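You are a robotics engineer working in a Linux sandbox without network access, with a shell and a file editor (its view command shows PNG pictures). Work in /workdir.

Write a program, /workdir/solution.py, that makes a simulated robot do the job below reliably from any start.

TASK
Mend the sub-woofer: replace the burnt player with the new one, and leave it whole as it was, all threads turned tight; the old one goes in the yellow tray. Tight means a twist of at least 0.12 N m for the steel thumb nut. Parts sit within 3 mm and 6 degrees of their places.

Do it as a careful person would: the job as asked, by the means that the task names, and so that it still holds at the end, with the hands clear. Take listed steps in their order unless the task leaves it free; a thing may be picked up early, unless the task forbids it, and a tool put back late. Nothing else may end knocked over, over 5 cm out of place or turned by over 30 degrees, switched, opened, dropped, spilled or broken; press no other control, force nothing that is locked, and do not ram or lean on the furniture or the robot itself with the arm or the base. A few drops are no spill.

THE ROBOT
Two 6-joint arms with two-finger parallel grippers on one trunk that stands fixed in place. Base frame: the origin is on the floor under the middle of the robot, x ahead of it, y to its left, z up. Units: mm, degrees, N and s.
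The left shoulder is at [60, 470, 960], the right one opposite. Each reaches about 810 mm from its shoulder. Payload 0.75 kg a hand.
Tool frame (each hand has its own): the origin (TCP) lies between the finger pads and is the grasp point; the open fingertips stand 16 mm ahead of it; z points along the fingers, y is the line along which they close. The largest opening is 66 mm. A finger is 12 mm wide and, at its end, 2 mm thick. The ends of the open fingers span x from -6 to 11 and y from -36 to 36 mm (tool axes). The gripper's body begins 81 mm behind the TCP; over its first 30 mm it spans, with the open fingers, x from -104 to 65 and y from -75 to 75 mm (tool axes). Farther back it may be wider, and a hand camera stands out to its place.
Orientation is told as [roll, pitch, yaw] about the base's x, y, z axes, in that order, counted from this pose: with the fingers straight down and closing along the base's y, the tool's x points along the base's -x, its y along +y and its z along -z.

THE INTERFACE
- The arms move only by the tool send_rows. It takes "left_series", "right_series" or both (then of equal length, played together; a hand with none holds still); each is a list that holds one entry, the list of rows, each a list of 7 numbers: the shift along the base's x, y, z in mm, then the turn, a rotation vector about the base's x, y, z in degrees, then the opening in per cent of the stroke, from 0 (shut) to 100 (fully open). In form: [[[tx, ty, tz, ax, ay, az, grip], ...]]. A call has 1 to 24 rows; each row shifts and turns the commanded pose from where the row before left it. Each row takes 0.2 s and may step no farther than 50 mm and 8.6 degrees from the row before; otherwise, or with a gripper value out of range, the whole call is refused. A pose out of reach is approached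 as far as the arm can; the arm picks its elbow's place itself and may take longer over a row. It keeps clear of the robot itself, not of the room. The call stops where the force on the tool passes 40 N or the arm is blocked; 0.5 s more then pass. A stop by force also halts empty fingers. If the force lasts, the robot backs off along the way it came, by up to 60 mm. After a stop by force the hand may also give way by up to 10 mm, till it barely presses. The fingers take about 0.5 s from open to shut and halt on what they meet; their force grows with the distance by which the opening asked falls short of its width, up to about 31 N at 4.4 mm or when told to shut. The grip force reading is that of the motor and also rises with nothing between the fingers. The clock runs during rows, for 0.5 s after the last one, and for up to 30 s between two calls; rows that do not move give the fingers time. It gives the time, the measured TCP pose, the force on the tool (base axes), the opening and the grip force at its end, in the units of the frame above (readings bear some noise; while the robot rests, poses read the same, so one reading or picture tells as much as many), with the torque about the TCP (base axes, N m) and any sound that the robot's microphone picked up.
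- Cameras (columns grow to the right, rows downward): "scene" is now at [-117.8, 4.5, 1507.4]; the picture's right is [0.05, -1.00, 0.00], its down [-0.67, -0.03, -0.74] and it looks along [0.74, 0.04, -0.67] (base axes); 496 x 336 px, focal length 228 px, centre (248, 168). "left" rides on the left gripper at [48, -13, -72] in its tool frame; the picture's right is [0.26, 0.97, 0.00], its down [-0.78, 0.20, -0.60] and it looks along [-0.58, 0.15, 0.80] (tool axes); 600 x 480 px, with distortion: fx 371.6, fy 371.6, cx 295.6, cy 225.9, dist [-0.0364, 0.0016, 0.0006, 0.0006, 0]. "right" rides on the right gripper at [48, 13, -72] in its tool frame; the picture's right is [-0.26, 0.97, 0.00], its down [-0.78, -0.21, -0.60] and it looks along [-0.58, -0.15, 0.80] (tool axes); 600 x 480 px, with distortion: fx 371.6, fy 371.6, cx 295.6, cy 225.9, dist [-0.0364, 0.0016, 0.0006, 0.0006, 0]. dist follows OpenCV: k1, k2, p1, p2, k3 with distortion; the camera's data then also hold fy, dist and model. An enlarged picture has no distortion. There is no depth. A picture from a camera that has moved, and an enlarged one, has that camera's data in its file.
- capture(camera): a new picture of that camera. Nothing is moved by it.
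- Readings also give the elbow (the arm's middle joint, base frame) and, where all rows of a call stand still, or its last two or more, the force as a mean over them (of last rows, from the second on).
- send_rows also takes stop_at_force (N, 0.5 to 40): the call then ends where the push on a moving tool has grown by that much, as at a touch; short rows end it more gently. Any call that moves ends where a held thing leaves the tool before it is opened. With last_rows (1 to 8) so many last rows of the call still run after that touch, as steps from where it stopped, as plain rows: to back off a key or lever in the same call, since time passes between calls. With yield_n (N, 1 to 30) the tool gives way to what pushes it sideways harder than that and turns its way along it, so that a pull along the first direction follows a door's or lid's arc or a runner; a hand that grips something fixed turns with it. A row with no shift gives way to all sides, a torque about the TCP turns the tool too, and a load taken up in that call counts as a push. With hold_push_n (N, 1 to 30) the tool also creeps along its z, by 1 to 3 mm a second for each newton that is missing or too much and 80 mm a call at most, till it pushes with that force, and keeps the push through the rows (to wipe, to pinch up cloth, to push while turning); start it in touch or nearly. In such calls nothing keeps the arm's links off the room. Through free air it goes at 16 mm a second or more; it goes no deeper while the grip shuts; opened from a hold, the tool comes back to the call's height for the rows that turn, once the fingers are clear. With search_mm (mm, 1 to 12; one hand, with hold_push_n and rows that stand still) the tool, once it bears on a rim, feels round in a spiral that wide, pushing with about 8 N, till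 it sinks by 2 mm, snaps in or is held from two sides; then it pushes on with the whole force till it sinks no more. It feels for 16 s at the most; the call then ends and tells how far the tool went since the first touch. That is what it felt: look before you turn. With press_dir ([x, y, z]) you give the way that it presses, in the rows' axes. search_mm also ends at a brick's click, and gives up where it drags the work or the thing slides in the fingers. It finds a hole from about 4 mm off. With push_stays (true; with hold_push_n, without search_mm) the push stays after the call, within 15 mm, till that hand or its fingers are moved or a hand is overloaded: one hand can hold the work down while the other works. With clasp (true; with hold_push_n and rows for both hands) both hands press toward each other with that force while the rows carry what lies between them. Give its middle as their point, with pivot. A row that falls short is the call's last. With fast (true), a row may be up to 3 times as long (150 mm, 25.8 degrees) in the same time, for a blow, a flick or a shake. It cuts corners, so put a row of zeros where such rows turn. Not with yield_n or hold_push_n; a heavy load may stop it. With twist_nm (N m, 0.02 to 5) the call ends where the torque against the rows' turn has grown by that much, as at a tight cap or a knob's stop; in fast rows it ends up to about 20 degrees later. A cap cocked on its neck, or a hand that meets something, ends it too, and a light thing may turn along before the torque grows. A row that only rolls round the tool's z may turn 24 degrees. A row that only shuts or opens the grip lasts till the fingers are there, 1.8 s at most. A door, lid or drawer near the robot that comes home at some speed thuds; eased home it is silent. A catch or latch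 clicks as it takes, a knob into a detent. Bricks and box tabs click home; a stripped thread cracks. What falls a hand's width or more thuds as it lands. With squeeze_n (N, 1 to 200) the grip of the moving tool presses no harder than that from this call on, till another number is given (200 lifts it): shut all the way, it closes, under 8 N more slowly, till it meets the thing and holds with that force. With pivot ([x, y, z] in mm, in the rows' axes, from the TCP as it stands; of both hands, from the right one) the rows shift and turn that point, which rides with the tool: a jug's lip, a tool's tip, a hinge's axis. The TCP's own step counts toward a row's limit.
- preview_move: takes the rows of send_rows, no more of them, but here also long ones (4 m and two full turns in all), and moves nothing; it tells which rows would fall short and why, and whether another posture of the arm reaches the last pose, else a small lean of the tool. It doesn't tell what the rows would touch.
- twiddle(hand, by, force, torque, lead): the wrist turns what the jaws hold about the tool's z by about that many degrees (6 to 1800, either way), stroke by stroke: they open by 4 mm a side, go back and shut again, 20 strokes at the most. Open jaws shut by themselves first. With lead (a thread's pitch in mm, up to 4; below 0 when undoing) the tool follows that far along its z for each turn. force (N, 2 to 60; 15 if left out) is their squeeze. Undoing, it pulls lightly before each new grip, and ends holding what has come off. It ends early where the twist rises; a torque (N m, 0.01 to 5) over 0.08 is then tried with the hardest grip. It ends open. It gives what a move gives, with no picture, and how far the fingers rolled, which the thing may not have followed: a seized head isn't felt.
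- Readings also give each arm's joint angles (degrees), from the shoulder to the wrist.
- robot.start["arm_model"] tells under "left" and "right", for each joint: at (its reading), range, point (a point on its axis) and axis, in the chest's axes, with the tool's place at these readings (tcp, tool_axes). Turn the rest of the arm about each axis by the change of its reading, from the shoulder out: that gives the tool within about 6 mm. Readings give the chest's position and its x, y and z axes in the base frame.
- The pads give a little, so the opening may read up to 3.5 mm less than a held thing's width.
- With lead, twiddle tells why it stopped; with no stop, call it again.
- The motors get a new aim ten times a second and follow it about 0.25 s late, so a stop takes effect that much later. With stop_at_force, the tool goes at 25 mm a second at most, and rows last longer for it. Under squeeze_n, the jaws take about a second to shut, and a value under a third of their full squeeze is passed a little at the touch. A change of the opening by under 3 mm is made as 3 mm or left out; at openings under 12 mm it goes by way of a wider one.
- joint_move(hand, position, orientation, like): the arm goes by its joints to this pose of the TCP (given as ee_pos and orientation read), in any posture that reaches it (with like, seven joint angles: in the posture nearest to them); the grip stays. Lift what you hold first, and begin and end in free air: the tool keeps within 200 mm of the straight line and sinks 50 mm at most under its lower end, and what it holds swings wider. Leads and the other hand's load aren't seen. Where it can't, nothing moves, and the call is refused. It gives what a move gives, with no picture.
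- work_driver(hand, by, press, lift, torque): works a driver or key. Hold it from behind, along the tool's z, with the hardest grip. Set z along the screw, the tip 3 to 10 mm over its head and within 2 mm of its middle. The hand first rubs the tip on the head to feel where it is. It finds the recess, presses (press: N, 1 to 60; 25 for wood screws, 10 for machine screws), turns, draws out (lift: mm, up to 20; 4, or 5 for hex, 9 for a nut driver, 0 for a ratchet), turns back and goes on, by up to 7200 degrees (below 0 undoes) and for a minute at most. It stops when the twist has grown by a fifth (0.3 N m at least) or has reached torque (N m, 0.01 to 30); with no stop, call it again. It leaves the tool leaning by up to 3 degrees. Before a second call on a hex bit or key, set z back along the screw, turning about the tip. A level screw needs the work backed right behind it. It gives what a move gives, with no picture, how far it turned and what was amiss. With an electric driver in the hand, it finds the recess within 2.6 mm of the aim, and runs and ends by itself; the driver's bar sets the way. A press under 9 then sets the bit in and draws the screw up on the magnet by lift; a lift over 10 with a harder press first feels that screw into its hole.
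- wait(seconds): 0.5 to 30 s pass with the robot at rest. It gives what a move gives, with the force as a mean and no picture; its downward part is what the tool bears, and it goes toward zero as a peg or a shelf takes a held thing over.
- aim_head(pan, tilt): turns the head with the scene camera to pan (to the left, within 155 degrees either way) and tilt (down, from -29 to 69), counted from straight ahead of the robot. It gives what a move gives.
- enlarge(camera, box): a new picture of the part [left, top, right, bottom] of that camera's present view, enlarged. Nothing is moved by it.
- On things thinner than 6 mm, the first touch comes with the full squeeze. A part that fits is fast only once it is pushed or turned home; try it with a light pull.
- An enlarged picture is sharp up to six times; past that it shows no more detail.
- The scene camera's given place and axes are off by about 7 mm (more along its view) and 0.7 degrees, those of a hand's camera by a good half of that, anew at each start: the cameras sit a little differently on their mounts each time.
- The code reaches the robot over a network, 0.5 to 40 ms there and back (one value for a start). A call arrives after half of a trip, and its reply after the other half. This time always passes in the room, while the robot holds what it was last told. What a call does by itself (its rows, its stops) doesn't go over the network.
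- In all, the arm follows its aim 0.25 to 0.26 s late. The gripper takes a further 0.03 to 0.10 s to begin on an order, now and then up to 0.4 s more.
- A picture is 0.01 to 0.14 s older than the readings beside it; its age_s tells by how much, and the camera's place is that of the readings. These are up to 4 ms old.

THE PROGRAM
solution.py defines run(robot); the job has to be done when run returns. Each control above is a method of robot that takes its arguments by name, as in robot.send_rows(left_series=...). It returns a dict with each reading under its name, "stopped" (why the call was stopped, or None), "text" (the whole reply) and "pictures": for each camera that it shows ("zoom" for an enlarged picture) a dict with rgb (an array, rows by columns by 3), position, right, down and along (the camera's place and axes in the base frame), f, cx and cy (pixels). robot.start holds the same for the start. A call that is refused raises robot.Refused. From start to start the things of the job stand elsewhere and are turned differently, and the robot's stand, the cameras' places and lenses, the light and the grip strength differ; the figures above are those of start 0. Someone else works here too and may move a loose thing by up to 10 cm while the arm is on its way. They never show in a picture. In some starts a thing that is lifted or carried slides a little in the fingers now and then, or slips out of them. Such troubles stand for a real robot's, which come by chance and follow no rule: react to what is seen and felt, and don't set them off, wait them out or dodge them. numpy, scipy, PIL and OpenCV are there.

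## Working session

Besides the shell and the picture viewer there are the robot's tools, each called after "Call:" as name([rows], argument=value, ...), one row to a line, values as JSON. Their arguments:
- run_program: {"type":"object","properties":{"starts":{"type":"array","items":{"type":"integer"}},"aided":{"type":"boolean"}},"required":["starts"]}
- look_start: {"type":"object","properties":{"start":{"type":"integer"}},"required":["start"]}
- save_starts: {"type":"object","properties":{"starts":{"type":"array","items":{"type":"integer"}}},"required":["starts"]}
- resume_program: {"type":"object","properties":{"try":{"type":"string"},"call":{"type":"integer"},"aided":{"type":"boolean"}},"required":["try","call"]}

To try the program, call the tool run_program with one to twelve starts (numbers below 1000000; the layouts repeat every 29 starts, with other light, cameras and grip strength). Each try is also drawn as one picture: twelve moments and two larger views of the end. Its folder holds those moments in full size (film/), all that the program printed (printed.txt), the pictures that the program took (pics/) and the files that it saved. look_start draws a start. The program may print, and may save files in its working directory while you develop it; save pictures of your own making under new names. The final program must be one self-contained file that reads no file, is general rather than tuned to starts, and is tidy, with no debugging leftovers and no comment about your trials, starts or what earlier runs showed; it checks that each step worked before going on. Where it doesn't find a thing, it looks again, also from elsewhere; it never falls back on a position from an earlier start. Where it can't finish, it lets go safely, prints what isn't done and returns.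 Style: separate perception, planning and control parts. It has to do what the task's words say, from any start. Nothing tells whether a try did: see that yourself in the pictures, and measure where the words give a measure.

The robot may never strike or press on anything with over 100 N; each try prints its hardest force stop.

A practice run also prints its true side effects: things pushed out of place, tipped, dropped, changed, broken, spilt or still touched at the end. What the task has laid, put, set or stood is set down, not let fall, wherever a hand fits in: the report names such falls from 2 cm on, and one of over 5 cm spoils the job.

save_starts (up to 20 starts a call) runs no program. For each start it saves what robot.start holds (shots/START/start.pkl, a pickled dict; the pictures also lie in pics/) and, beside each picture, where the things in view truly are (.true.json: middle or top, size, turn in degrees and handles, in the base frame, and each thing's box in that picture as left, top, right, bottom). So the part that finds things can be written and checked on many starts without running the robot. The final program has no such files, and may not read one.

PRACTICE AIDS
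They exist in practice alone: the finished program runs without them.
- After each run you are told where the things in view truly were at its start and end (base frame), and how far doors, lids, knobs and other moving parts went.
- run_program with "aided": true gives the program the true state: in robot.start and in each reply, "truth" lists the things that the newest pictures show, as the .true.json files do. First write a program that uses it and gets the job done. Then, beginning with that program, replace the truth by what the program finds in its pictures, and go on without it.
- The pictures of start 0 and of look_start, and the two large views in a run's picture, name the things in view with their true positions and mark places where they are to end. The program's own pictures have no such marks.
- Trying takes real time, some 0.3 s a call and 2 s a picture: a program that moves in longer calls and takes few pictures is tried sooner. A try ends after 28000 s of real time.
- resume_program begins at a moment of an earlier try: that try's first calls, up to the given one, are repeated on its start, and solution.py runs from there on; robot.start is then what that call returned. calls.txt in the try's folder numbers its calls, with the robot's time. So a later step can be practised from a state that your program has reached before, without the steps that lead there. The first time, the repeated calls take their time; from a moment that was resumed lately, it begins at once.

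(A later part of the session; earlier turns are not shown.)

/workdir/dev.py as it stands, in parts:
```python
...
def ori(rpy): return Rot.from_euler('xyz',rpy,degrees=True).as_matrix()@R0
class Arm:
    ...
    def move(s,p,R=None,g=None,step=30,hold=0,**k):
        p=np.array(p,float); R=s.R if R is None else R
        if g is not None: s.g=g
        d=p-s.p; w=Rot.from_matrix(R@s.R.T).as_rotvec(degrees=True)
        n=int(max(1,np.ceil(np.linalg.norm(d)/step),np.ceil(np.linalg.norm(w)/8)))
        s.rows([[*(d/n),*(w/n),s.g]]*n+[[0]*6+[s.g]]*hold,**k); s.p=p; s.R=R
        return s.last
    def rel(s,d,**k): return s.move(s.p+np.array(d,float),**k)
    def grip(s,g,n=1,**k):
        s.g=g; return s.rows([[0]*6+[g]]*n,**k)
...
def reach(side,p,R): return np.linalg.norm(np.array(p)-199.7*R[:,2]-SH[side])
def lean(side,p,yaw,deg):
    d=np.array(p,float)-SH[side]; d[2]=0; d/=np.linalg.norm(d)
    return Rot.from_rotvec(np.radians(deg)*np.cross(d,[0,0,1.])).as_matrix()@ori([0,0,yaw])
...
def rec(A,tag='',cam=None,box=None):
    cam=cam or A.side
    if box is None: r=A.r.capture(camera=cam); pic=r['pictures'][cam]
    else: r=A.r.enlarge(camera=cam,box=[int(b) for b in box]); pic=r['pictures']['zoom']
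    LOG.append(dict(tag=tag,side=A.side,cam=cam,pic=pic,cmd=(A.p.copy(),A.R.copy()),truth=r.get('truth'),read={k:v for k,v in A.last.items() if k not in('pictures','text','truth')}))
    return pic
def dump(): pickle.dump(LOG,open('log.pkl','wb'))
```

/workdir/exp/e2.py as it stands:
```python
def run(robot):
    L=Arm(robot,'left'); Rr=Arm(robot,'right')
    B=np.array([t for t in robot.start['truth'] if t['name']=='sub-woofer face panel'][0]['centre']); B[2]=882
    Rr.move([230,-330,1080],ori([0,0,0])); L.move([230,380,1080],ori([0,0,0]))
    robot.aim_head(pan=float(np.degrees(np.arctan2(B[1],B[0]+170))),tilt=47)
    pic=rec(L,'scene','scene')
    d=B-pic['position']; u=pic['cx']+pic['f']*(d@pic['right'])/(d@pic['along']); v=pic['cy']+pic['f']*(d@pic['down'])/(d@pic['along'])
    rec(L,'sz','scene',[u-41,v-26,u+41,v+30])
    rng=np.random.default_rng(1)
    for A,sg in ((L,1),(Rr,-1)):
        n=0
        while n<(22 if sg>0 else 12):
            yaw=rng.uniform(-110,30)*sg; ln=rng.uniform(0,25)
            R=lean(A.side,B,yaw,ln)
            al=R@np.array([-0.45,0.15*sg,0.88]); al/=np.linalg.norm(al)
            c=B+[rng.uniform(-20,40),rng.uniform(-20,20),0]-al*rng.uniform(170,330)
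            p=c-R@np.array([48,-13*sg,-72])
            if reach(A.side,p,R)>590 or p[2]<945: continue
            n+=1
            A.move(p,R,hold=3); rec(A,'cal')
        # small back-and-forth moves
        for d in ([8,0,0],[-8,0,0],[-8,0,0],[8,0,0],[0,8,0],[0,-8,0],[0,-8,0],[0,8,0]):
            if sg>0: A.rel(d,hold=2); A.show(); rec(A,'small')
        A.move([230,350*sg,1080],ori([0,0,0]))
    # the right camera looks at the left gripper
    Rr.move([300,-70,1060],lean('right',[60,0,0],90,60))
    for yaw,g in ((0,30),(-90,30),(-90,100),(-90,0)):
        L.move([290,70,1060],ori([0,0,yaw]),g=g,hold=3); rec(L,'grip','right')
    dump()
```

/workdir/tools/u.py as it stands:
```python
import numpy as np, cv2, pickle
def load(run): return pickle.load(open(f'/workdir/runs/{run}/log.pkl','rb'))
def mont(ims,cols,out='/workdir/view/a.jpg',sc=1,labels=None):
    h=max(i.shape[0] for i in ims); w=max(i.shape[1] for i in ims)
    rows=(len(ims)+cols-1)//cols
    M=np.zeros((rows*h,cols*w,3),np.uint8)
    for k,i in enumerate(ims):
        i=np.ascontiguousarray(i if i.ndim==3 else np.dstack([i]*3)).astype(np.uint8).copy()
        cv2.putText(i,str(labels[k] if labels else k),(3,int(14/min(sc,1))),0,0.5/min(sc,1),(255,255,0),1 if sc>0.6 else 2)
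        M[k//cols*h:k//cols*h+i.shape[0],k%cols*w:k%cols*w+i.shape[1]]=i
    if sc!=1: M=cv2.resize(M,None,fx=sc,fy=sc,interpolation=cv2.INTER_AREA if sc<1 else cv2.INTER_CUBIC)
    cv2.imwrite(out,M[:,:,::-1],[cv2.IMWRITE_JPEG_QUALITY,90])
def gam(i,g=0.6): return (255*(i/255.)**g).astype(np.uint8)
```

View /workdir/view/a.jpg

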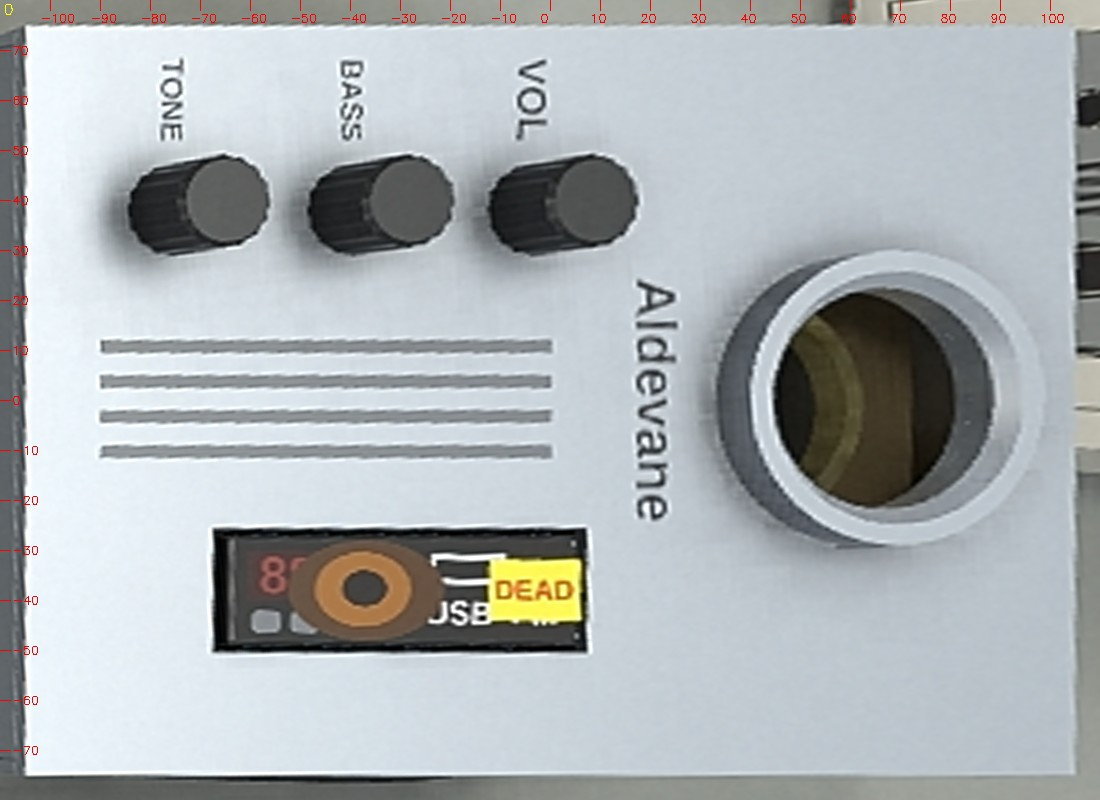

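```bash
cd /workdir
cat > vis0.py <<'E'
import numpy as np, cv2
from scipy.spatial.transform import Rotation as Rot

def pose(R=None, p=(0,0,0)):
    T=np.eye(4); T[:3,3]=p
    if R is not None: T[:3,:3]=R
    return T
def inv(T): return pose(T[:3,:3].T, -T[:3,:3].T@T[:3,3])
def apply(T,P): return np.asarray(P,float)@T[:3,:3].T+T[:3,3]
def turn(v): return Rot.from_rotvec(np.asarray(v,float),degrees=True).as_matrix()
def rotvec(R): return Rot.from_matrix(R[:3,:3]).as_rotvec(degrees=True)
def unit(v):
    v=np.asarray(v,float); return v/np.maximum(np.linalg.norm(v,axis=-1,keepdims=True),1e-9)

class View:
    def __init__(s,pic):
        s.rgb=np.asarray(pic['rgb']); s.h,s.w=s.rgb.shape[:2]
        s.f=np.array([pic['f'],pic.get('fy',pic['f'])]); s.c=np.array([pic['cx'],pic['cy']])-OFF
        s.dist=np.array(pic.get('dist',np.zeros(5)),float)
        s.T=pose(Rot.from_matrix(np.column_stack([pic['right'],pic['down'],pic['along']])).as_matrix(),pic['position'])
        s._g={}
    def project(s,P):
        q=P[...,:2]/np.maximum(P[...,2:],1.); x,y=q[...,0],q[...,1]; r2=np.minimum(x*x+y*y,3.)
        k1,k2,p1,p2,k3=s.dist; k=1+r2*(k1+r2*(k2+r2*k3))
        return np.stack([x*k+2*p1*x*y+p2*(r2+2*x*x), y*k+p1*(r2+2*y*y)+2*p2*x*y],-1)*s.f+s.c
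    def rays(s,uv):
        K=np.array([[s.f[0],0,s.c[0]],[0,s.f[1],s.c[1]],[0,0,1]])
        q=cv2.undistortPoints(np.asarray(uv,float).reshape(-1,1,2),K,s.dist).reshape(-1,2)
        return unit(np.c_[q,np.ones(len(q))])
    def grad(s,blur):
        if blur not in s._g:
            im=cv2.GaussianBlur(s.rgb.astype(np.float32),(0,0),blur)
            s._g[blur]=(cv2.Sobel(im,-1,1,0,scale=1/8),cv2.Sobel(im,-1,0,1,scale=1/8))
        return s._g[blur]
OFF=0.5

class Shape:
    def __init__(s,step=2.):
        s.step=step; s.P=np.zeros((0,3)); s.D=np.zeros((0,3)); s.S=np.zeros(0); s.boxes=[]; s.cyls=[]; s.sil=[]
    def add(s,P,D,sign):
        s.P=np.r_[s.P,P]; s.D=np.r_[s.D,D]; s.S=np.r_[s.S,np.full(len(P),sign)]
    def line(s,a,b,sign=0):
        a,b=np.array(a,float),np.array(b,float); n=max(1,int(np.linalg.norm(b-a)/s.step))
        s.add(a+(b-a)*((np.arange(n)+.5)/n)[:,None],np.tile(unit(b-a),(n,1)),sign)
    def rect(s,x0,x1,y0,y1,z,sign=0):
        "sign +1: brighter inside, seen from above"
        c=[(x0,y0,z),(x1,y0,z),(x1,y1,z),(x0,y1,z)]
        for i in range(4): s.line(c[i],c[(i+1)%4],sign)
    def circle(s,x,y,z,r,sign=0):
        n=max(12,int(2*np.pi*r/s.step)); a=np.arange(n)*2*np.pi/n
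        s.add(np.c_[x+r*np.cos(a),y+r*np.sin(a),np.full(n,z)],np.c_[-np.sin(a),np.cos(a),np.zeros(n)],sign)
    def block(s,x0,x1,y0,y1,z0,z1): s.boxes.append((np.array([x0,y0,z0])+.15,np.array([x1,y1,z1])-.15))
    def post(s,x,y,z0,z1,r,sign=None):
        s.cyls.append((x,y,z0+.15,z1-.15,r-.15))
        if sign is not None: s.sil.append((x,y,z0,z1,r,sign))
    def hides(s,P,eye):
        d=eye-P; d=np.where(np.abs(d)<1e-6,1e-6,d); hid=np.zeros(len(P),bool)
        for lo,hi in s.boxes:
            a,b=(lo-P)/d,(hi-P)/d
            hid|=np.maximum(np.minimum(a,b).max(1),0)<np.minimum(np.maximum(a,b).min(1),1)
        for x,y,z0,z1,r in s.cyls:
            q=P[:,:2]-(x,y); A=(d[:,:2]**2).sum(1); B=(q*d[:,:2]).sum(1); disc=B*B-A*((q*q).sum(1)-r*r); rt=np.sqrt(np.maximum(disc,0))
            a,b=(z0-P[:,2])/d[:,2],(z1-P[:,2])/d[:,2]
            hid|=(disc>0)&(np.maximum(np.maximum((-B-rt)/A,np.minimum(a,b)),0)<np.minimum(np.minimum((-B+rt)/A,np.maximum(a,b)),1))
        return hid
    def edges(s,eye):
        P,D,S=[s.P],[s.D],[s.S]
        for x,y,z0,z1,r,sign in s.sil:
            e=eye[:2]-(x,y); dist=np.linalg.norm(e)
            if dist<1.3*r: continue
            n=max(2,int((z1-z0)/s.step*1.5)); z=z0+(z1-z0)*(np.arange(n)+.5)/n
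            for side in (-1,1):
                a=np.arctan2(e[1],e[0])+side*np.arccos(r/dist)
                P.append(np.c_[np.full(n,x+r*np.cos(a)),np.full(n,y+r*np.sin(a)),z]); D.append(np.tile([0,0,side],(n,1))); S.append(np.full(n,sign))
        P,D,S=map(np.concatenate,(P,D,S)); ok=~s.hides(P,eye)
        return P[ok],D[ok],S[ok]

def seen(view,shape,T,mask=None):
    P,D,S=shape.edges(inv(T)[:3,3]); P=apply(T,P); D=D@T[:3,:3].T
    uv=view.project(P); t=unit(view.project(P+.1*D)-uv); n=np.c_[t[:,1],-t[:,0]]
    ok=(P[:,2]>15)&(uv[:,0]>3)&(uv[:,1]>3)&(uv[:,0]<view.w-4)&(uv[:,1]<view.h-4)
    if mask is not None: ok[ok]=mask[uv[ok,1].astype(int),uv[ok,0].astype(int)]==0
    return P[ok],uv[ok],n[ok],S[ok]

def strength(gx,gy,n,S):
    a=gx*n[:,None,0,None]+gy*n[:,None,1,None]; b=gy*n[:,None,0,None]-gx*n[:,None,1,None]
    m=np.sqrt((a*a).mean(-1)); side=np.sqrt((b*b).mean(-1))
    return m,(a.sum(-1)*S[:,None]>=0)&(side<.5*m+.5)

def match(view,uv,n,S,width):
    o=np.arange(-np.ceil(2.5*width)-1,np.ceil(2.5*width)+1.1,.5 if width<3 else 1.)
    q=(uv[:,None]+o[None,:,None]*n[:,None]).astype(np.float32)
    gx,gy=(cv2.remap(g,q[...,0],q[...,1],cv2.INTER_CUBIC) for g in view.grad(.8))
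    m,ok=strength(gx,gy,n,S); a,b,c=m[:,:-2],m[:,1:-1],m[:,2:]
    peak=(b>a)&(b>=c)&ok[:,1:-1]&(b>1.5)
    d=o[1:-1]+(o[1]-o[0])*np.clip(.5*(a-c)/np.minimum(a-2*b+c,-1e-6),-.5,.5)
    w=peak*b*b/(b*b+12.)*np.exp(-.5*(d/width)**2)
    k=(w*np.sqrt(b)).argmax(1); i=np.arange(len(uv))
    return d[i,k],w[i,k]

def refine(view,shape,T0,F,sig,T=None,mask=None,widths=(6,4,3,2,1.5,1,1,1)):
    "T0: prior shape pose in camera; F: frame (in camera) of the uncertainty; sig: mm x3, deg x3"
    T=T0 if T is None else T; sig=np.asarray(sig,float); Fi=inv(F); H=np.diag(sig**-2.); w=np.zeros(1); d=w
    for width in widths:
        P,uv,n,S=seen(view,shape,T,mask)
        if len(P)<8: return T,0.,0,np.linalg.inv(H),9
        d,w=match(view,uv,n,S,width)
        E=Fi@T@inv(T0)@F; x=np.r_[E[:3,3],rotvec(E)]
        g=np.stack([((view.project(P+.05*F[:3,k])-uv)*n).sum(1)/.05 for k in range(3)],1)
        J=np.c_[g,np.radians(np.cross(apply(Fi,P)-x[:3],g))]
        W=w/width**2/max(1,w.sum()/60)/.35
        H=J.T@(J*W[:,None])+np.diag(sig**-2.)
        dx=np.linalg.solve(H,J.T@(W*d)-x/sig**2)
        T=F@pose(turn(dx[3:])@E[:3,:3],x[:3]+dx[:3])@Fi@T0
    return T,w.mean(),w.sum(),np.linalg.inv(H),np.sqrt((w*d*d).sum()/max(w.sum(),1e-6))

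def shifts(view,shape,T,mask,reach,rolls=(0,),keep=4,cell=3):
    "camera turns that lay the shape's edges on the picture's"
    P,uv,n,S=seen(view,shape,T,None)
    if len(P)<8: return []
    k=np.linspace(0,len(P)-1,min(len(P),300)).astype(int); uv,n,S=uv[k],n[k],S[k]
    gx,gy=(g.mean(-1) for g in view.grad(1.2)); m=np.hypot(gx,gy); ang=np.arctan2(gy,gx); m=m*m/(m*m+12)
    r=int(reach/cell)+1; maps=[]
    for b in range(16):
        v=(m*np.maximum(np.cos(ang-b*np.pi/8),0)**8).astype(np.float32)
        v=cv2.GaussianBlur(cv2.dilate(v,np.ones((cell+2,cell+2))),(0,0),cell*.7)
        if mask is not None: v[mask>0]=.25
        maps.append(np.pad(v[::cell,::cell],r+30,constant_values=.25))
    maps+= [np.maximum(maps[b],maps[b+8]) for b in range(8)]
    mid=uv.mean(0); out=[]
    for roll in rolls:
        R2=turn([0,0,roll])[:2,:2]; q=np.round(((uv-mid)@R2.T+mid)/cell).astype(int)+30; nn=n@R2.T*np.where(S<0,-1,1)[:,None]
        b=np.round(np.arctan2(nn[:,1],nn[:,0])*8/np.pi).astype(int)%16; b=np.where(S==0,16+b%8,b)
        sc=sum(maps[j][y:y+2*r+1,x:x+2*r+1] for j,(x,y) in zip(b,q))/len(q)
        ys,xs=np.nonzero(sc>=cv2.dilate(sc,np.ones((5,5))))
        out+=[(sc[y,x],roll,(np.array([x,y])-r)*cell) for y,x in zip(ys,xs)]
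    out.sort(key=lambda e:-e[0]); res=[]
    for s,roll,d in out[:keep]:
        a,b=view.rays([mid,mid+d]); res.append(pose(turn(np.degrees(np.cross(a,b)))@turn(a*roll))@T)
    return res

def draw(view,shape,T,mask=None,im=None,col=(255,0,0),up=1):
    im=cv2.resize(view.rgb,None,fx=up,fy=up,interpolation=cv2.INTER_CUBIC) if im is None else im
    for u in seen(view,shape,T,mask)[1]: cv2.circle(im,tuple(np.round(((u+.5)*up-.5)*16).astype(int)),10,col,-1,cv2.LINE_AA,4)
    return im

def panel_shape(knobs=(-76,-40,-4)):
    s=Shape(2.5); s.rect(-105,105,-75,75,142)
    for y in (12,5,-2,-9): s.rect(-90,0,y-2.5,y,142,-1)
    s.rect(-67.5,7.5,-50.5,-25.5,142,-1)
    s.circle(62,0,150,29); s.circle(62,0,150,24.5); s.post(62,0,142,150,29)
    for x in knobs: s.post(x,38,142,158,9.3); s.circle(x,38,158,9)
    return s
E
cat > /tmp/t.py <<'E'
import sys,time; sys.path[:0]=['tools','.']
from u import *; from vis0 import *
from dev import ori
sh=panel_shape()
for run in ('007_start12','007_start5'):
    L=[l for l in load(run) if l['tag'] in('cal','small')]; ims=[]; out=[]
    B=np.array([t for t in L[0]['truth'] if t['name']=='sub-woofer face panel'][0]['centre']); B[2]=740; TB=pose(None,B)
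    t0=time.time()
    for i,l in enumerate(L):
        v=View(l['pic']); T0=inv(v.T)@TB
        mask=cv2.dilate(cv2.morphologyEx((v.rgb.max(2)<60).astype(np.uint8),cv2.MORPH_OPEN,np.ones((25,25))),np.ones((5,5)))
        n,lab=cv2.connectedComponents(mask); mask=np.isin(lab,[k for k in set(lab[-1])|set(lab[200:,0])|set(lab[200:,-1]) if k]).astype(np.uint8)
        best=max((refine(v,sh,T0,np.eye(4),[15]*3+[5]*3,T,mask) for T in shifts(v,sh,T0,mask,70,(-4,0,4),8)),key=lambda r:r[1])
        Tc=TB@inv(best[0]); a=l['side']; Tt=pose(ori(l['read'][a+'_orientation']),l['read'][a+'_ee_pos'])
        E=Tc@inv(v.T)
        if run.endswith('12') and (i%2==0 or l['tag']=='small'): print(i,a[0],'%.2f %d %.2f'%(best[1],best[2],best[4]),(apply(E,Tt[:3,3])-Tt[:3,3]).round(1),rotvec(E).round(2))
        out.append(dict(side=a,q=l['read'][a+'_joint angles'],Tc=Tc,Tr=v.T,Tt=Tt,sc=best[1],cov=best[3],tag=l['tag'],read=l['read'],cmd=l['cmd']))
        ims.append(draw(v,sh,best[0],mask))
    print(time.time()-t0,np.round([o['sc'] for o in out],2)); pickle.dump(out,open(f'/tmp/{run}.pkl','wb'))
mont([ims[i] for i in (0,5,10,15,32,37)],3,sc=.8)
E
python3 /tmp/t.py
```

```text
0 l 0.83 694 0.31 [-1.8 -2.1  3.6] [-0.39  0.77  2.01]
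2 l 0.88 657 0.30 [ 0.2 -2.   4. ] [-0.28  0.56  2.22]
4 l 0.92 784 0.28 [ 0.2 -1.8  3.4] [-0.09  0.21  2.47]
6 l 0.93 735 0.26 [-1.1 -2.3  2.9] [0.11 0.17 2.41]
8 l 0.90 775 0.28 [-0.8 -1.7  4.2] [-0.4   0.71  2.14]
10 l 0.86 657 0.32 [-0.7 -2.2  4. ] [-0.37  0.76  2.05]
12 l 0.91 739 0.28 [-3.3 -1.5  2.6] [ 0.33 -0.08  2.52]
14 l 0.74 604 0.33 [-3.6 -0.9  2.7] [0.18 0.34 2.35]
16 l 0.91 722 0.29 [-0.6 -1.7  3.6] [-0.05  0.24  2.45]
18 l 0.88 639 0.29 [-0.2 -2.   3.7] [-0.05  0.3   2.36]
20 l 0.92 730 0.27 [-0.1 -1.7  3.5] [-0.12  0.45  2.36]
22 l 0.79 588 0.34 [-2.9 -1.9  3.1] [-0.03  0.42  2.24]
23 l 0.80 600 0.34 [-2.7 -2.   2.9] [-0.02  0.46  2.19]
24 l 0.82 625 0.34 [-3.  -1.9  3. ] [-0.03  0.39  2.25]
25 l 0.80 603 0.36 [-2.3 -1.9  2.7] [-0.13  0.47  2.19]
26 l 0.78 584 0.34 [-2.4 -2.   3. ] [-0.05  0.43  2.22]
27 l 0.79 607 0.33 [-2.8 -2.   2.8] [-0.11  0.46  2.2 ]
28 l 0.83 639 0.33 [-2.5 -1.6  2.9] [-0.09  0.49  2.21]
29 l 0.81 606 0.34 [-2.5 -2.   2.8] [-0.09  0.47  2.2 ]
30 r 0.81 634 0.36 [ 1.2  4.8 -5.2] [-0.12 -0.93  1.57]
32 r 0.83 649 0.33 [ 1.8  4.1 -5.1] [-0.01 -0.92  1.65]
34 r 0.79 609 0.36 [ 1.   4.3 -3.9] [ 0.05 -1.19  1.84]
36 r 0.77 600 0.39 [ 1.1  4.7 -3.8] [-0.07 -1.19  1.82]
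38 r 0.82 600 0.32 [ 0.9  2.8 -5.6] [ 0.27 -0.9   1.67]
40 r 0.74 627 0.41 [ 0.6  6.1 -3.4] [-0.48 -1.38  1.59]
13.323829174041748 [0.83 0.81 0.88 0.9  0.92 0.9  0.93 0.86 0.9  0.91 0.86 0.76 0.91 0.9
 0.74 0.8  0.91 0.82 0.88 0.91 0.92 0.79 0.79 0.8  0.82 0.8  0.78 0.79
 0.83 0.81 0.81 0.8  0.83 0.8  0.79 0.83 0.77 0.8  0.82 0.82 0.74 0.74]
12.150590419769287 [0.83 0.81 0.87 0.91 0.91 0.88 0.9  0.88 0.9  0.87 0.84 0.91 0.9  0.86
 0.82 0.9  0.82 0.87 0.92 0.9  0.84 0.9  0.9  0.9  0.91 0.9  0.9  0.9
 0.91 0.91 0.83 0.87 0.84 0.85 0.88 0.83 0.78 0.8  0.86 0.84 0.85 0.76]
```

View /workdir/view/a.jpg

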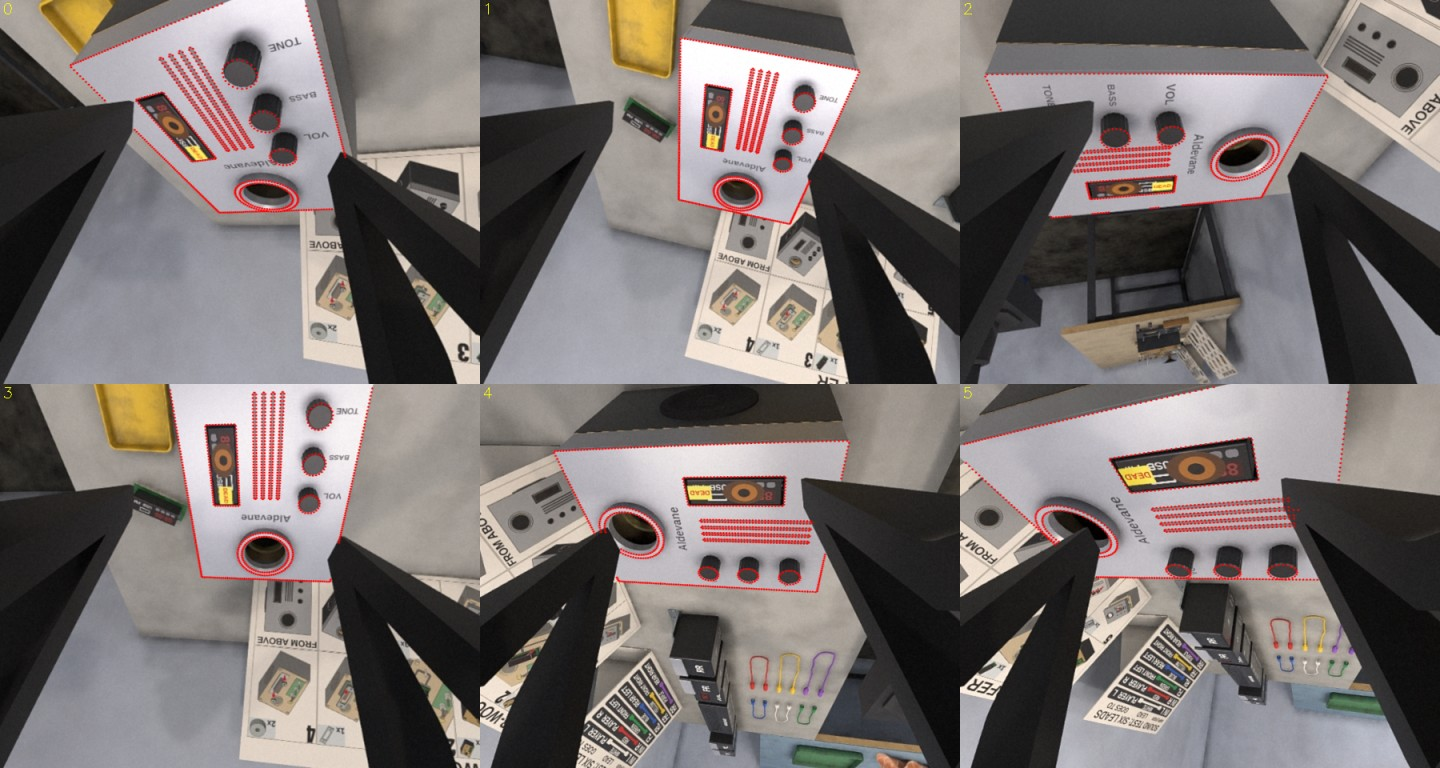

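```bash
cd /workdir
cat > /tmp/f.py <<'E'
import sys; sys.path[:0]=['tools','.']
from u import *; from vis0 import *
from scipy.optimize import least_squares
def X(x): return pose(turn(x[3:6]),x[:3])
for run,st in (('007_start12',12),('007_start5',5)):
  am=pickle.load(open(f'shots/{st}/start.pkl','rb'))['arm_model']
  for side in ('left','right'):
    O=[o for o in pickle.load(open(f'/tmp/{run}.pkl','rb')) if o['side']==side]; m=am[side]
    def fk(q):
        T=np.eye(4)
        for j in range(7):
            R=turn(np.array(m['axis'][j])*(q[j]-m['at'][j])); p=np.array(m['point'][j])+[0,0,960]; T=T@pose(R,p-R@p)
        return T
    C=pose(None,[400,50,880])
    for mode in (0,1):
        def res(x):
            r=[]
            for o in O:
                A=C@X(x)@inv(C)
                if mode: A=A@fk(np.array(o['q'])+x[12:19])@inv(fk(o['q']))
                Tc=A@o['Tr']@X(x[6:]); E=o['Tc']@inv(Tc); p=np.array([400,50,882]); r.append(np.r_[apply(E,p)-p,rotvec(E)*3])
            return np.r_[np.ravel(r),x*.02]
        s=least_squares(res,np.zeros(19)); r=s.fun[:-19].reshape(-1,6)
        print(run,side,mode,(r.std(0)/[1,1,1,3,3,3]).round(2),s.x.round(1).tolist())
    if side=='left': print(r[-8:,:3].round(2).tolist())
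E
python3 /tmp/f.py
cat > exp/e3.py <<'E'
def run(robot):
    L=Arm(robot,'left'); Rr=Arm(robot,'right')
    B=np.array([t for t in robot.start['truth'] if t['name']=='sub-woofer face panel'][0]['centre']); B[2]=882
    Rr.move([230,-330,1080],ori([0,0,0])); L.move([230,380,1080],ori([0,0,0]))
    L.move([330,300,830],ori([0,20,-10]))
    for g in (100,75,50,30,15,0):
        L.grip(g,3); rec(L,'f'); rec(L,'fz',box=[140,60,460,316])
    L.grip(30,3); rec(L,'fzz',box=[230,110,380,230])
    L.move([300,300,1000],ori([0,0,0]),g=100)
    t=[t for t in robot.start['truth'] if t['name']=='new player'][0]; P=np.array(t['centre'])
    Rr.move([P[0]-30,P[1]-60,1000],ori([0,0,60]))
    for yaw,ln,d in ((62,0,130),(110,5,130),(152,5,130),(20,0,130),(-28,0,130),(62,-25,170),(62,35,130)):
        R=lean('right',P,yaw,ln); p=P-R@np.array([-.55,-.15,.82])*d-R@np.array([48,13,-72])
        print(reach('right',p,R))
        if reach('right',p,R)<603: Rr.move(p,R,hold=2); rec(Rr,'pl',box=[150,100,450,340])
    dump()
E
sed -i 's/for yaw,ln,d in .*/for yaw,ln,d in ((62,0,190),(110,5,220),(152,10,230),(20,0,200),(-28,0,220),(62,-20,230),(62,35,170)):/' exp/e3.py
cat dev.py exp/e3.py > solution.py
```

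```text
007_start12 left 0 [0.34 0.4  0.39 0.08 0.05 0.09] [-1.0, 1.2, 2.5, 0.1, -0.2, -0.2, -5.5, 1.6, 0.4, 0.2, 1.5, -2.0, 0.0, 0.0, 0.0, 0.0, 0.0, 0.0, 0.0]
007_start12 left 1 [0.14 0.13 0.17 0.06 0.05 0.03] [-0.9, 1.0, -5.3, 0.2, 0.4, 0.2, -5.5, 2.6, -1.4, 0.2, 2.0, -2.7, 0.2, -0.4, 0.0, -0.3, -0.4, 0.4, -1.0]
[[-0.1, 0.12, 0.09], [-0.13, -0.03, -0.16], [-0.28, 0.24, -0.07], [0.24, -0.1, -0.31], [0.23, -0.03, -0.03], [-0.09, -0.15, -0.19], [0.2, 0.3, -0.22], [0.13, -0.14, -0.24]]
007_start12 right 0 [0.84 0.41 0.68 0.09 0.11 0.09] [-0.3, 4.0, 0.5, 0.1, -1.4, 1.3, -1.7, -0.4, 4.7, 0.4, 0.4, -0.1, 0.0, 0.0, 0.0, 0.0, 0.0, 0.0, 0.0]
007_start12 right 1 [0.08 0.14 0.12 0.03 0.03 0.04] [-1.3, -1.8, -2.8, -0.3, 0.2, -0.5, -3.8, -1.2, 5.5, 0.3, 1.1, -0.9, 0.5, -0.3, -0.0, 0.3, -0.8, -1.2, -0.2]
007_start5 left 0 [0.69 0.81 1.45 0.12 0.09 0.08] [2.2, -9.9, 1.4, -1.5, -1.4, -0.2, -1.1, -1.5, 1.5, 0.2, 0.5, -0.6, 0.0, 0.0, 0.0, 0.0, 0.0, 0.0, 0.0]
007_start5 left 1 [0.15 0.12 0.17 0.05 0.05 0.04] [-3.4, 3.9, -0.3, -0.3, 0.2, 0.8, -2.0, -2.6, 4.7, 0.0, 1.3, -1.5, 0.8, 0.4, 0.0, -1.0, -0.3, -1.2, -1.5]
[[-0.21, 0.02, -0.17], [0.26, 0.0, 0.04], [0.03, 0.09, -0.08], [-0.1, 0.15, -0.18], [-0.11, -0.14, -0.04], [-0.05, 0.03, -0.14], [-0.07, -0.03, -0.26], [0.3, -0.21, 0.09]]
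007_start5 right 0 [3.38 2.32 2.21 0.37 0.36 0.59] [9.9, 3.7, -9.0, -1.4, -4.4, 3.8, 15.3, 6.1, -6.5, -0.3, -2.4, 2.6, 0.0, 0.0, 0.0, 0.0, 0.0, 0.0, 0.0]
007_start5 right 1 [0.14 0.1  0.18 0.04 0.04 0.04] [0.1, 0.6, 1.3, -0.0, -0.4, -0.7, 2.6, 0.1, -1.2, -0.4, 0.5, -0.2, 1.8, 0.3, 0.0, 0.3, -3.9, -1.9, 1.4]
```

Call:
run_program(starts=[5], aided=true)

```text
start 5: the program ran to its end; ended at 38 s after 37 calls; force stops 0; side effects: none; picture: runs/008_start5/film.png
truly, at the start (base frame, mm): new player middle [528.0, -114.0, 756.0], turned 152.0 degrees; clamp frame middle [415.0, 12.0, 861.0], turned -90.0 degrees; sub-woofer face panel middle [445.0, 50.0, 870.0], turned -90.0 degrees; black control knob middle [369.0, 88.0, 890.0], turned -90.0 degrees; black control knob middle [405.0, 88.0, 890.0], turned -90.0 degrees; black control knob middle [441.0, 88.0, 890.0], turned -90.0 degrees; burnt player middle [415.0, 12.0, 866.0], turned -90.0 degrees; yellow tray top [383.0, -112.0, 744.0], turned -4.0 degrees; small sub-woofer middle [445.0, 50.0, 817.0], turned -90.0 degrees; yellow tray middle [383.0, -112.0, 751.0], turned -4.0 degrees
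truly, at the end (base frame, mm): new player middle [528.0, -114.0, 756.0], turned 152.0 degrees; sub-woofer face panel middle [452.0, 60.0, 870.0], turned -86.0 degrees; burnt player middle [425.0, 20.0, 866.0], turned -86.0 degrees; yellow tray top [384.0, -112.0, 744.0], turned -4.0 degrees; yellow tray middle [384.0, -112.0, 751.0], turned -4.0 degrees; small sub-woofer middle [452.0, 60.0, 817.0], turned -86.0 degrees; rear right speaker middle [525.0, 425.0, 792.0], turned -90.0 degrees; front right speaker middle [525.0, 520.0, 792.0], turned -90.0 degrees; yellow audio lead middle [333.0, 602.0, 742.0]; red audio lead middle [405.0, 615.0, 743.0]
536.2250316777554
533.781888294927
562.8968564167735
542.1122813449058
589.7106936457551
632.5077943425995
396.928832180492
```

```bash
cd /workdir; python3 -c "
import sys; sys.path.insert(0,'tools')
from u import *
L=load('008_start5')
mont([gam(L[i]['pic']['rgb'],.45) for i in (0,4,12)]+[l['pic']['rgb'] for l in L if l['tag']=='pl'][::3],3,sc=0.9)
"
```

```text
(no output)
```

View /workdir/view/a.jpg

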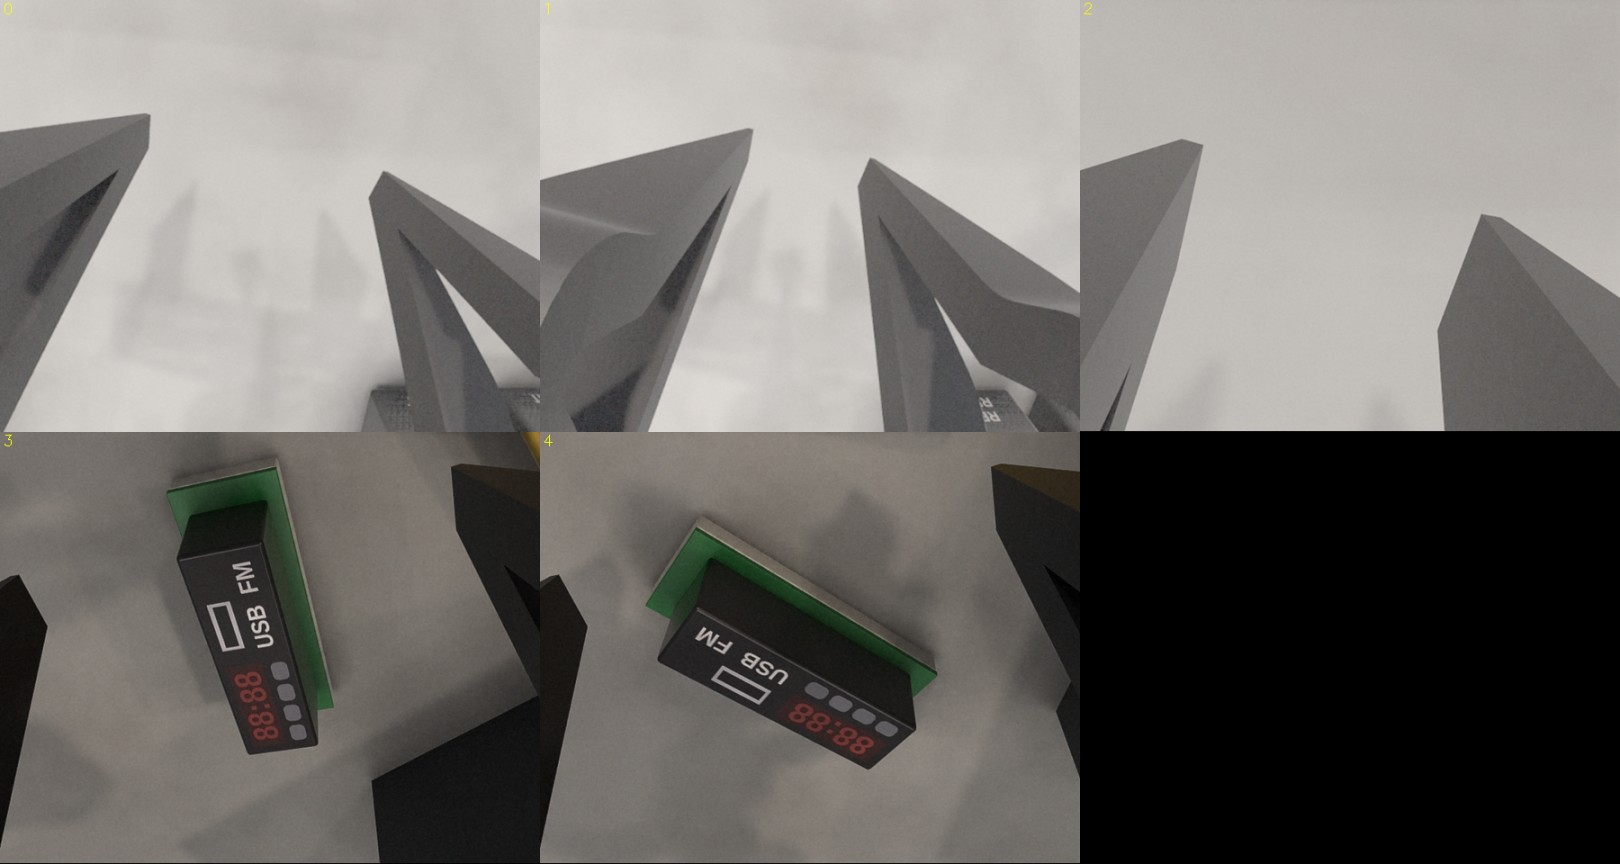

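```bash
cd /workdir
cat > /tmp/g.py <<'E'
import sys; sys.path[:0]=['tools','.']
from u import *; from vis0 import *
from dev import ori
from scipy.optimize import least_squares
def X(x): return pose(turn(x[3:6]),x[:3])
Ms={}
for side in ('left','right'):
    M=[]
    for s in range(29):
        d=pickle.load(open(f'shots/{s}/start.pkl','rb')); v=View(d['pictures'][side]); m=d['arm_model'][side]
        M.append(inv(pose(ori(d[side+'_orientation']),d[side+'_ee_pos']))@v.T)
    M=np.array(M); print(side,M.mean(0)[:3].round(4).tolist(),M.std(0).max(0).round(3)); Ms[side]=M[0]
def lines(g,w):
    xa,xb,sb,sx,sy,th,iy,y0,dz=g; o=[]
    for sg in (-1,1):
        y=w/2+y0
        A=np.array([xa,sg*y,16]); B=np.array([xb,sg*y,16+dz]); C=A+[0,sg*th,0]
        o+=[(B,B+np.array([sb,sg*iy,-1])*40,sg),(A,B,sg),(C+np.array([sx,sg*sy,-1])*30,C,sg)]
    return o
def fsh(g,w):
    s=Shape(.8)
    for a,b,sg in lines(g,w): s.line(a+.5*unit(b-a),b-.5*unit(b-a),SG*sg)
    return s
L=[l for l in load('008_start5') if l['tag'][0]=='f']
g=np.array([5,-4.,-.25,.25,.35,1.2,0.03,0,0]); l=L[4]; v=View(l['pic']); T0=inv(v.T)@pose(ori(l['read']['left_orientation']),l['read']['left_ee_pos'])
# rough start from clicked points
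pts={0:dict(A=[(150,115),(384,171)],B=[(149,149),(369,198)],Bk=[(4,430),(409,430)],O=[(0,132),(540,262)]),4:dict(A=[(213,129),(330,158)],B=[(208,162),(318,186)],Bk=[(108,430),(344,430)],O=[(0,180),(540,287)])}
def r0(x):
    r=[]
    for i,p in pts.items():
        ls=lines(x[6:],L[i]['read']['left_grip_width']); T=T0@X(x)
        for k in (0,1):
            pr=lambda P:v.project(apply(T,P)); r+=list(pr(ls[3*k+1][0])-np.array(p['A'][k])/.9)+list(pr(ls[3*k+1][1])-np.array(p['B'][k])/.9)
            for key,j in (('Bk',0),('O',2)):
                a,b=pr(ls[3*k+j][0]),pr(ls[3*k+j][1]); t=unit(b-a); q=np.array(p[key][k])/.9-a; r.append(t[0]*q[1]-t[1]*q[0])
    return np.r_[r,x[:6]/[1,3,1,.5,.3,.5],(x[6:]-g)/[3,3,.3,.3,.3,.2,.05,1,.1]]
x=least_squares(r0,np.r_[np.zeros(6),g]).x; print(x.round(2))
V=[View(l['pic']) for l in L]
for SG in (1,-1):
    P,uv,n,S=seen(V[0],fsh(x[6:],66),T0@X(x)); print(SG,match(V[0],uv,n,S,3)[1].mean())
    if match(V[0],uv,n,S,3)[1].mean()>.5: break
for wd in (4,2,1.5):
    obs=[]
    for l,v in zip(L,V):
        w=l['read']['left_grip_width']
        if w<15: continue
        s=fsh(x[6:],w); T=T0@X(x); P=apply(T,s.P); uv=v.project(P); t=unit(v.project(P+.1*s.D@T[:3,:3].T)-uv); n=np.c_[t[:,1],-t[:,0]]
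        d,wt=match(v,uv,n,s.S,wd*v.f[0]/370); ok=(wt>.4)&(uv>4).all(1)&(uv<[595,475]).all(1)
        lab=np.concatenate([np.full(max(1,int((np.linalg.norm(b-a)-1)/.8)),j) for j,(a,b,_) in enumerate(lines(x[6:],w))])
        obs.append((w,v.rays((uv+d[:,None]*n)[ok]),lab[ok],v.f[0]))
    def r1(x):
        r=[]
        for w,rays,lab,f in obs:
            T=T0@X(x); N=np.array([unit(np.cross(apply(T,a),apply(T,b))) for a,b,_ in lines(x[6:],w)]); r.append((rays*N[lab]).sum(1)*370)
        return np.r_[np.concatenate(r),x[[0,2,4]]*10]
    s=least_squares(r1,x,loss='soft_l1',f_scale=.3); x=s.x; print(s.fun.std(),x.round(3).tolist())
g=x[6:]; res={}
for side in ('left','right'):
    o=[]
    for s in range(29):
        d=pickle.load(open(f'shots/{s}/start.pkl','rb')); v=View(d['pictures'][side]); T0=inv(v.T)@pose(ori(d[side+'_orientation']),d[side+'_ee_pos']); sh=fsh(g,d[side+'_grip_width'])
        b=refine(v,sh,T0,np.eye(4),[4,4,4,1,1,1],None,None,(15,12,8,6,4,3,2,1,1,1))
        E=inv(b[0]); o.append(np.r_[E[:3,3]-inv(T0)[:3,3],rotvec(E@T0),b[1],b[4]])
    o=np.array(o); ok=o[:,6]>.6; print(side,ok.sum(),o[ok].mean(0).round(2),o[ok].std(0).round(2))
E
python3 /tmp/g.py
```

```text
left [[0.256, -0.7757, -0.5768, 48.146], [0.9667, 0.2054, 0.1527, -12.8037], [0.0, -0.5967, 0.8025, -71.8106]] [0.001 0.001 0.001 0.94 ]
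right [[-0.2558, -0.7758, -0.5768, 48.3122], [0.9667, -0.2052, -0.1527, 12.8508], [0.0001, -0.5967, 0.8025, -72.5294]] [0.001 0.001 0.001 0.746]
[ 0.21 -0.53 -2.98  0.2   0.03  0.27  6.62 -3.68 -0.39  0.22  0.41  1.17
  0.1   0.79 -0.01]
1 0.0021416685434514538
-1 0.8879810828044039
1.3559304777821073 [-0.0, -1.094, -5.275, 0.128, 0.004, 0.07, 7.917, -1.893, -0.357, 0.202, 0.438, 2.051, 0.1, -0.091, -0.181]
1.3629595370093766 [-0.0, -1.094, -5.265, 0.13, 0.004, 0.069, 7.906, -1.892, -0.358, 0.202, 0.438, 2.062, 0.1, -0.09, -0.195]
1.3642364048526168 [-0.0, -1.094, -5.27, 0.13, 0.004, 0.069, 7.908, -1.894, -0.358, 0.202, 0.438, 2.062, 0.1, -0.091, -0.19]
left 28 [ 1.1  -1.48 -1.6  -0.14 -0.09 -0.18  0.86  0.17] [3.39 2.06 4.4  0.28 0.19 0.44 0.06 0.04]
right 23 [ 1.74  0.79 -1.46 -0.03  0.    0.07  0.75  0.19] [2.94 2.52 3.48 0.47 0.48 0.37 0.09 0.12]
```

```bash
cd /workdir; cp /tmp/g.py tools/fingerfit.py
cat > exp/e4.py <<'E'
def run(robot):
    L=Arm(robot,'left'); D=[]
    def log(t): D.append((t,L.p.copy(),L.R.copy(),{k:v for k,v in L.last.items() if k.startswith('left') or k=='time'}))
    L.move([470,100,990],ori([0,0,-40])); log('go')
    for i in range(3): L.last=robot.wait(seconds=.5); log('wait')
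    for i in range(3): L.rel([0,0,0]); log('zero')
    t=np.array([.67,.74,0]); r=np.array([.74,-.67,0]); z=np.array([0,0,1.])
    for n,d in (('t',t),('r',r),('z',z)):
        for s in (1,-1):
            for i in range(9): L.rel(d*s); log(n+'+-'[s<0])
    for i in range(6): L.rel([0,0,-5]); log('z5')
    pickle.dump((robot.start['arm_model'],D),open('log.pkl','wb'))
E
cat dev.py exp/e4.py > solution.py
cat > /tmp/h.py <<'E'
import sys; sys.path[:0]=['tools','.']
from u import *; from vis0 import *
from dev import ori
am,D=load(sys.argv[1]); m=am['left']
T0=pose(Rot.from_matrix(np.array(m['tool_axes']).T).as_matrix(),np.array(m['tcp'])+[0,0,960]); JJ=[0,1,3,4,5,6]
def fk(q):
    T=np.eye(4)
    for k,j in enumerate(JJ):
        R=turn(np.array(m['axis'][j])*(q[k]-m['at'][j])); p=np.array(m['point'][j])+[0,0,960]; T=T@pose(R,p-R@p)
    return T@T0
def err(A,B): return np.r_[A[:3,3]-B[:3,3],rotvec(A[:3,:3]@B[:3,:3].T)]
def ik(T,q):
    for i in range(5):
        F=fk(q); J=np.stack([err(fk(q+.01*e),F)/.01 for e in np.eye(6)],1); q=q+np.linalg.solve(J,err(T,F))
    return q
A=np.array([[.67,.74,0],[.74,-.67,0],[0,0,1]]); f=lambda v,p:' '.join(p%x for x in v)
for i,(t,p,R,r) in enumerate(D):
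    q=ik(pose(ori(r['left_orientation']),r['left_ee_pos']),np.array(r['left_joint angles'])[JJ]); qc=ik(pose(R,p),q)
    if i==0: q0=q; print(q.round(1))
    if i%int(sys.argv[2])==0: print('%4s'%t,f(A@(np.array(r['left_ee_pos'])-D[0][1]),'%.1f'),'|',f(qc-q,'%.2f'),'|',f(A@r['left_force'],'%.0f'))
E
```

```text
(no output)
```

Call:
run_program(starts=[5], aided=true)

```text
start 5: the program ran to its end; ended at 52 s after 67 calls; force stops 0; side effects: none; picture: runs/009_start5/film.png
truly, at the start (base frame, mm): new player middle [528.0, -114.0, 756.0], turned 152.0 degrees; clamp frame middle [415.0, 12.0, 861.0], turned -90.0 degrees; sub-woofer face panel middle [445.0, 50.0, 870.0], turned -90.0 degrees; black control knob middle [369.0, 88.0, 890.0], turned -90.0 degrees; black control knob middle [405.0, 88.0, 890.0], turned -90.0 degrees; black control knob middle [441.0, 88.0, 890.0], turned -90.0 degrees; burnt player middle [415.0, 12.0, 866.0], turned -90.0 degrees; yellow tray top [383.0, -112.0, 744.0], turned -4.0 degrees; small sub-woofer middle [445.0, 50.0, 817.0], turned -90.0 degrees; yellow tray middle [383.0, -112.0, 751.0], turned -4.0 degrees
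truly, at the end (base frame, mm): new player middle [528.0, -114.0, 756.0], turned 152.0 degrees; clamp frame middle [415.0, 12.0, 861.0], turned -90.0 degrees; sub-woofer face panel middle [445.0, 50.0, 870.0], turned -90.0 degrees; black control knob middle [369.0, 88.0, 890.0], turned -90.0 degrees; black control knob middle [405.0, 88.0, 890.0], turned -90.0 degrees; black control knob middle [441.0, 88.0, 890.0], turned -90.0 degrees; burnt player middle [415.0, 12.0, 866.0], turned -90.0 degrees; yellow tray top [383.0, -112.0, 744.0], turned -4.0 degrees; small sub-woofer middle [445.0, 50.0, 817.0], turned -90.0 degrees; yellow tray middle [383.0, -112.0, 751.0], turned -4.0 degrees; sub-woofer leaflet middle [753.0, 235.0, 873.0], turned -94.0 degrees; rear right speaker middle [525.0, 425.0, 792.0], turned -90.0 degrees
```

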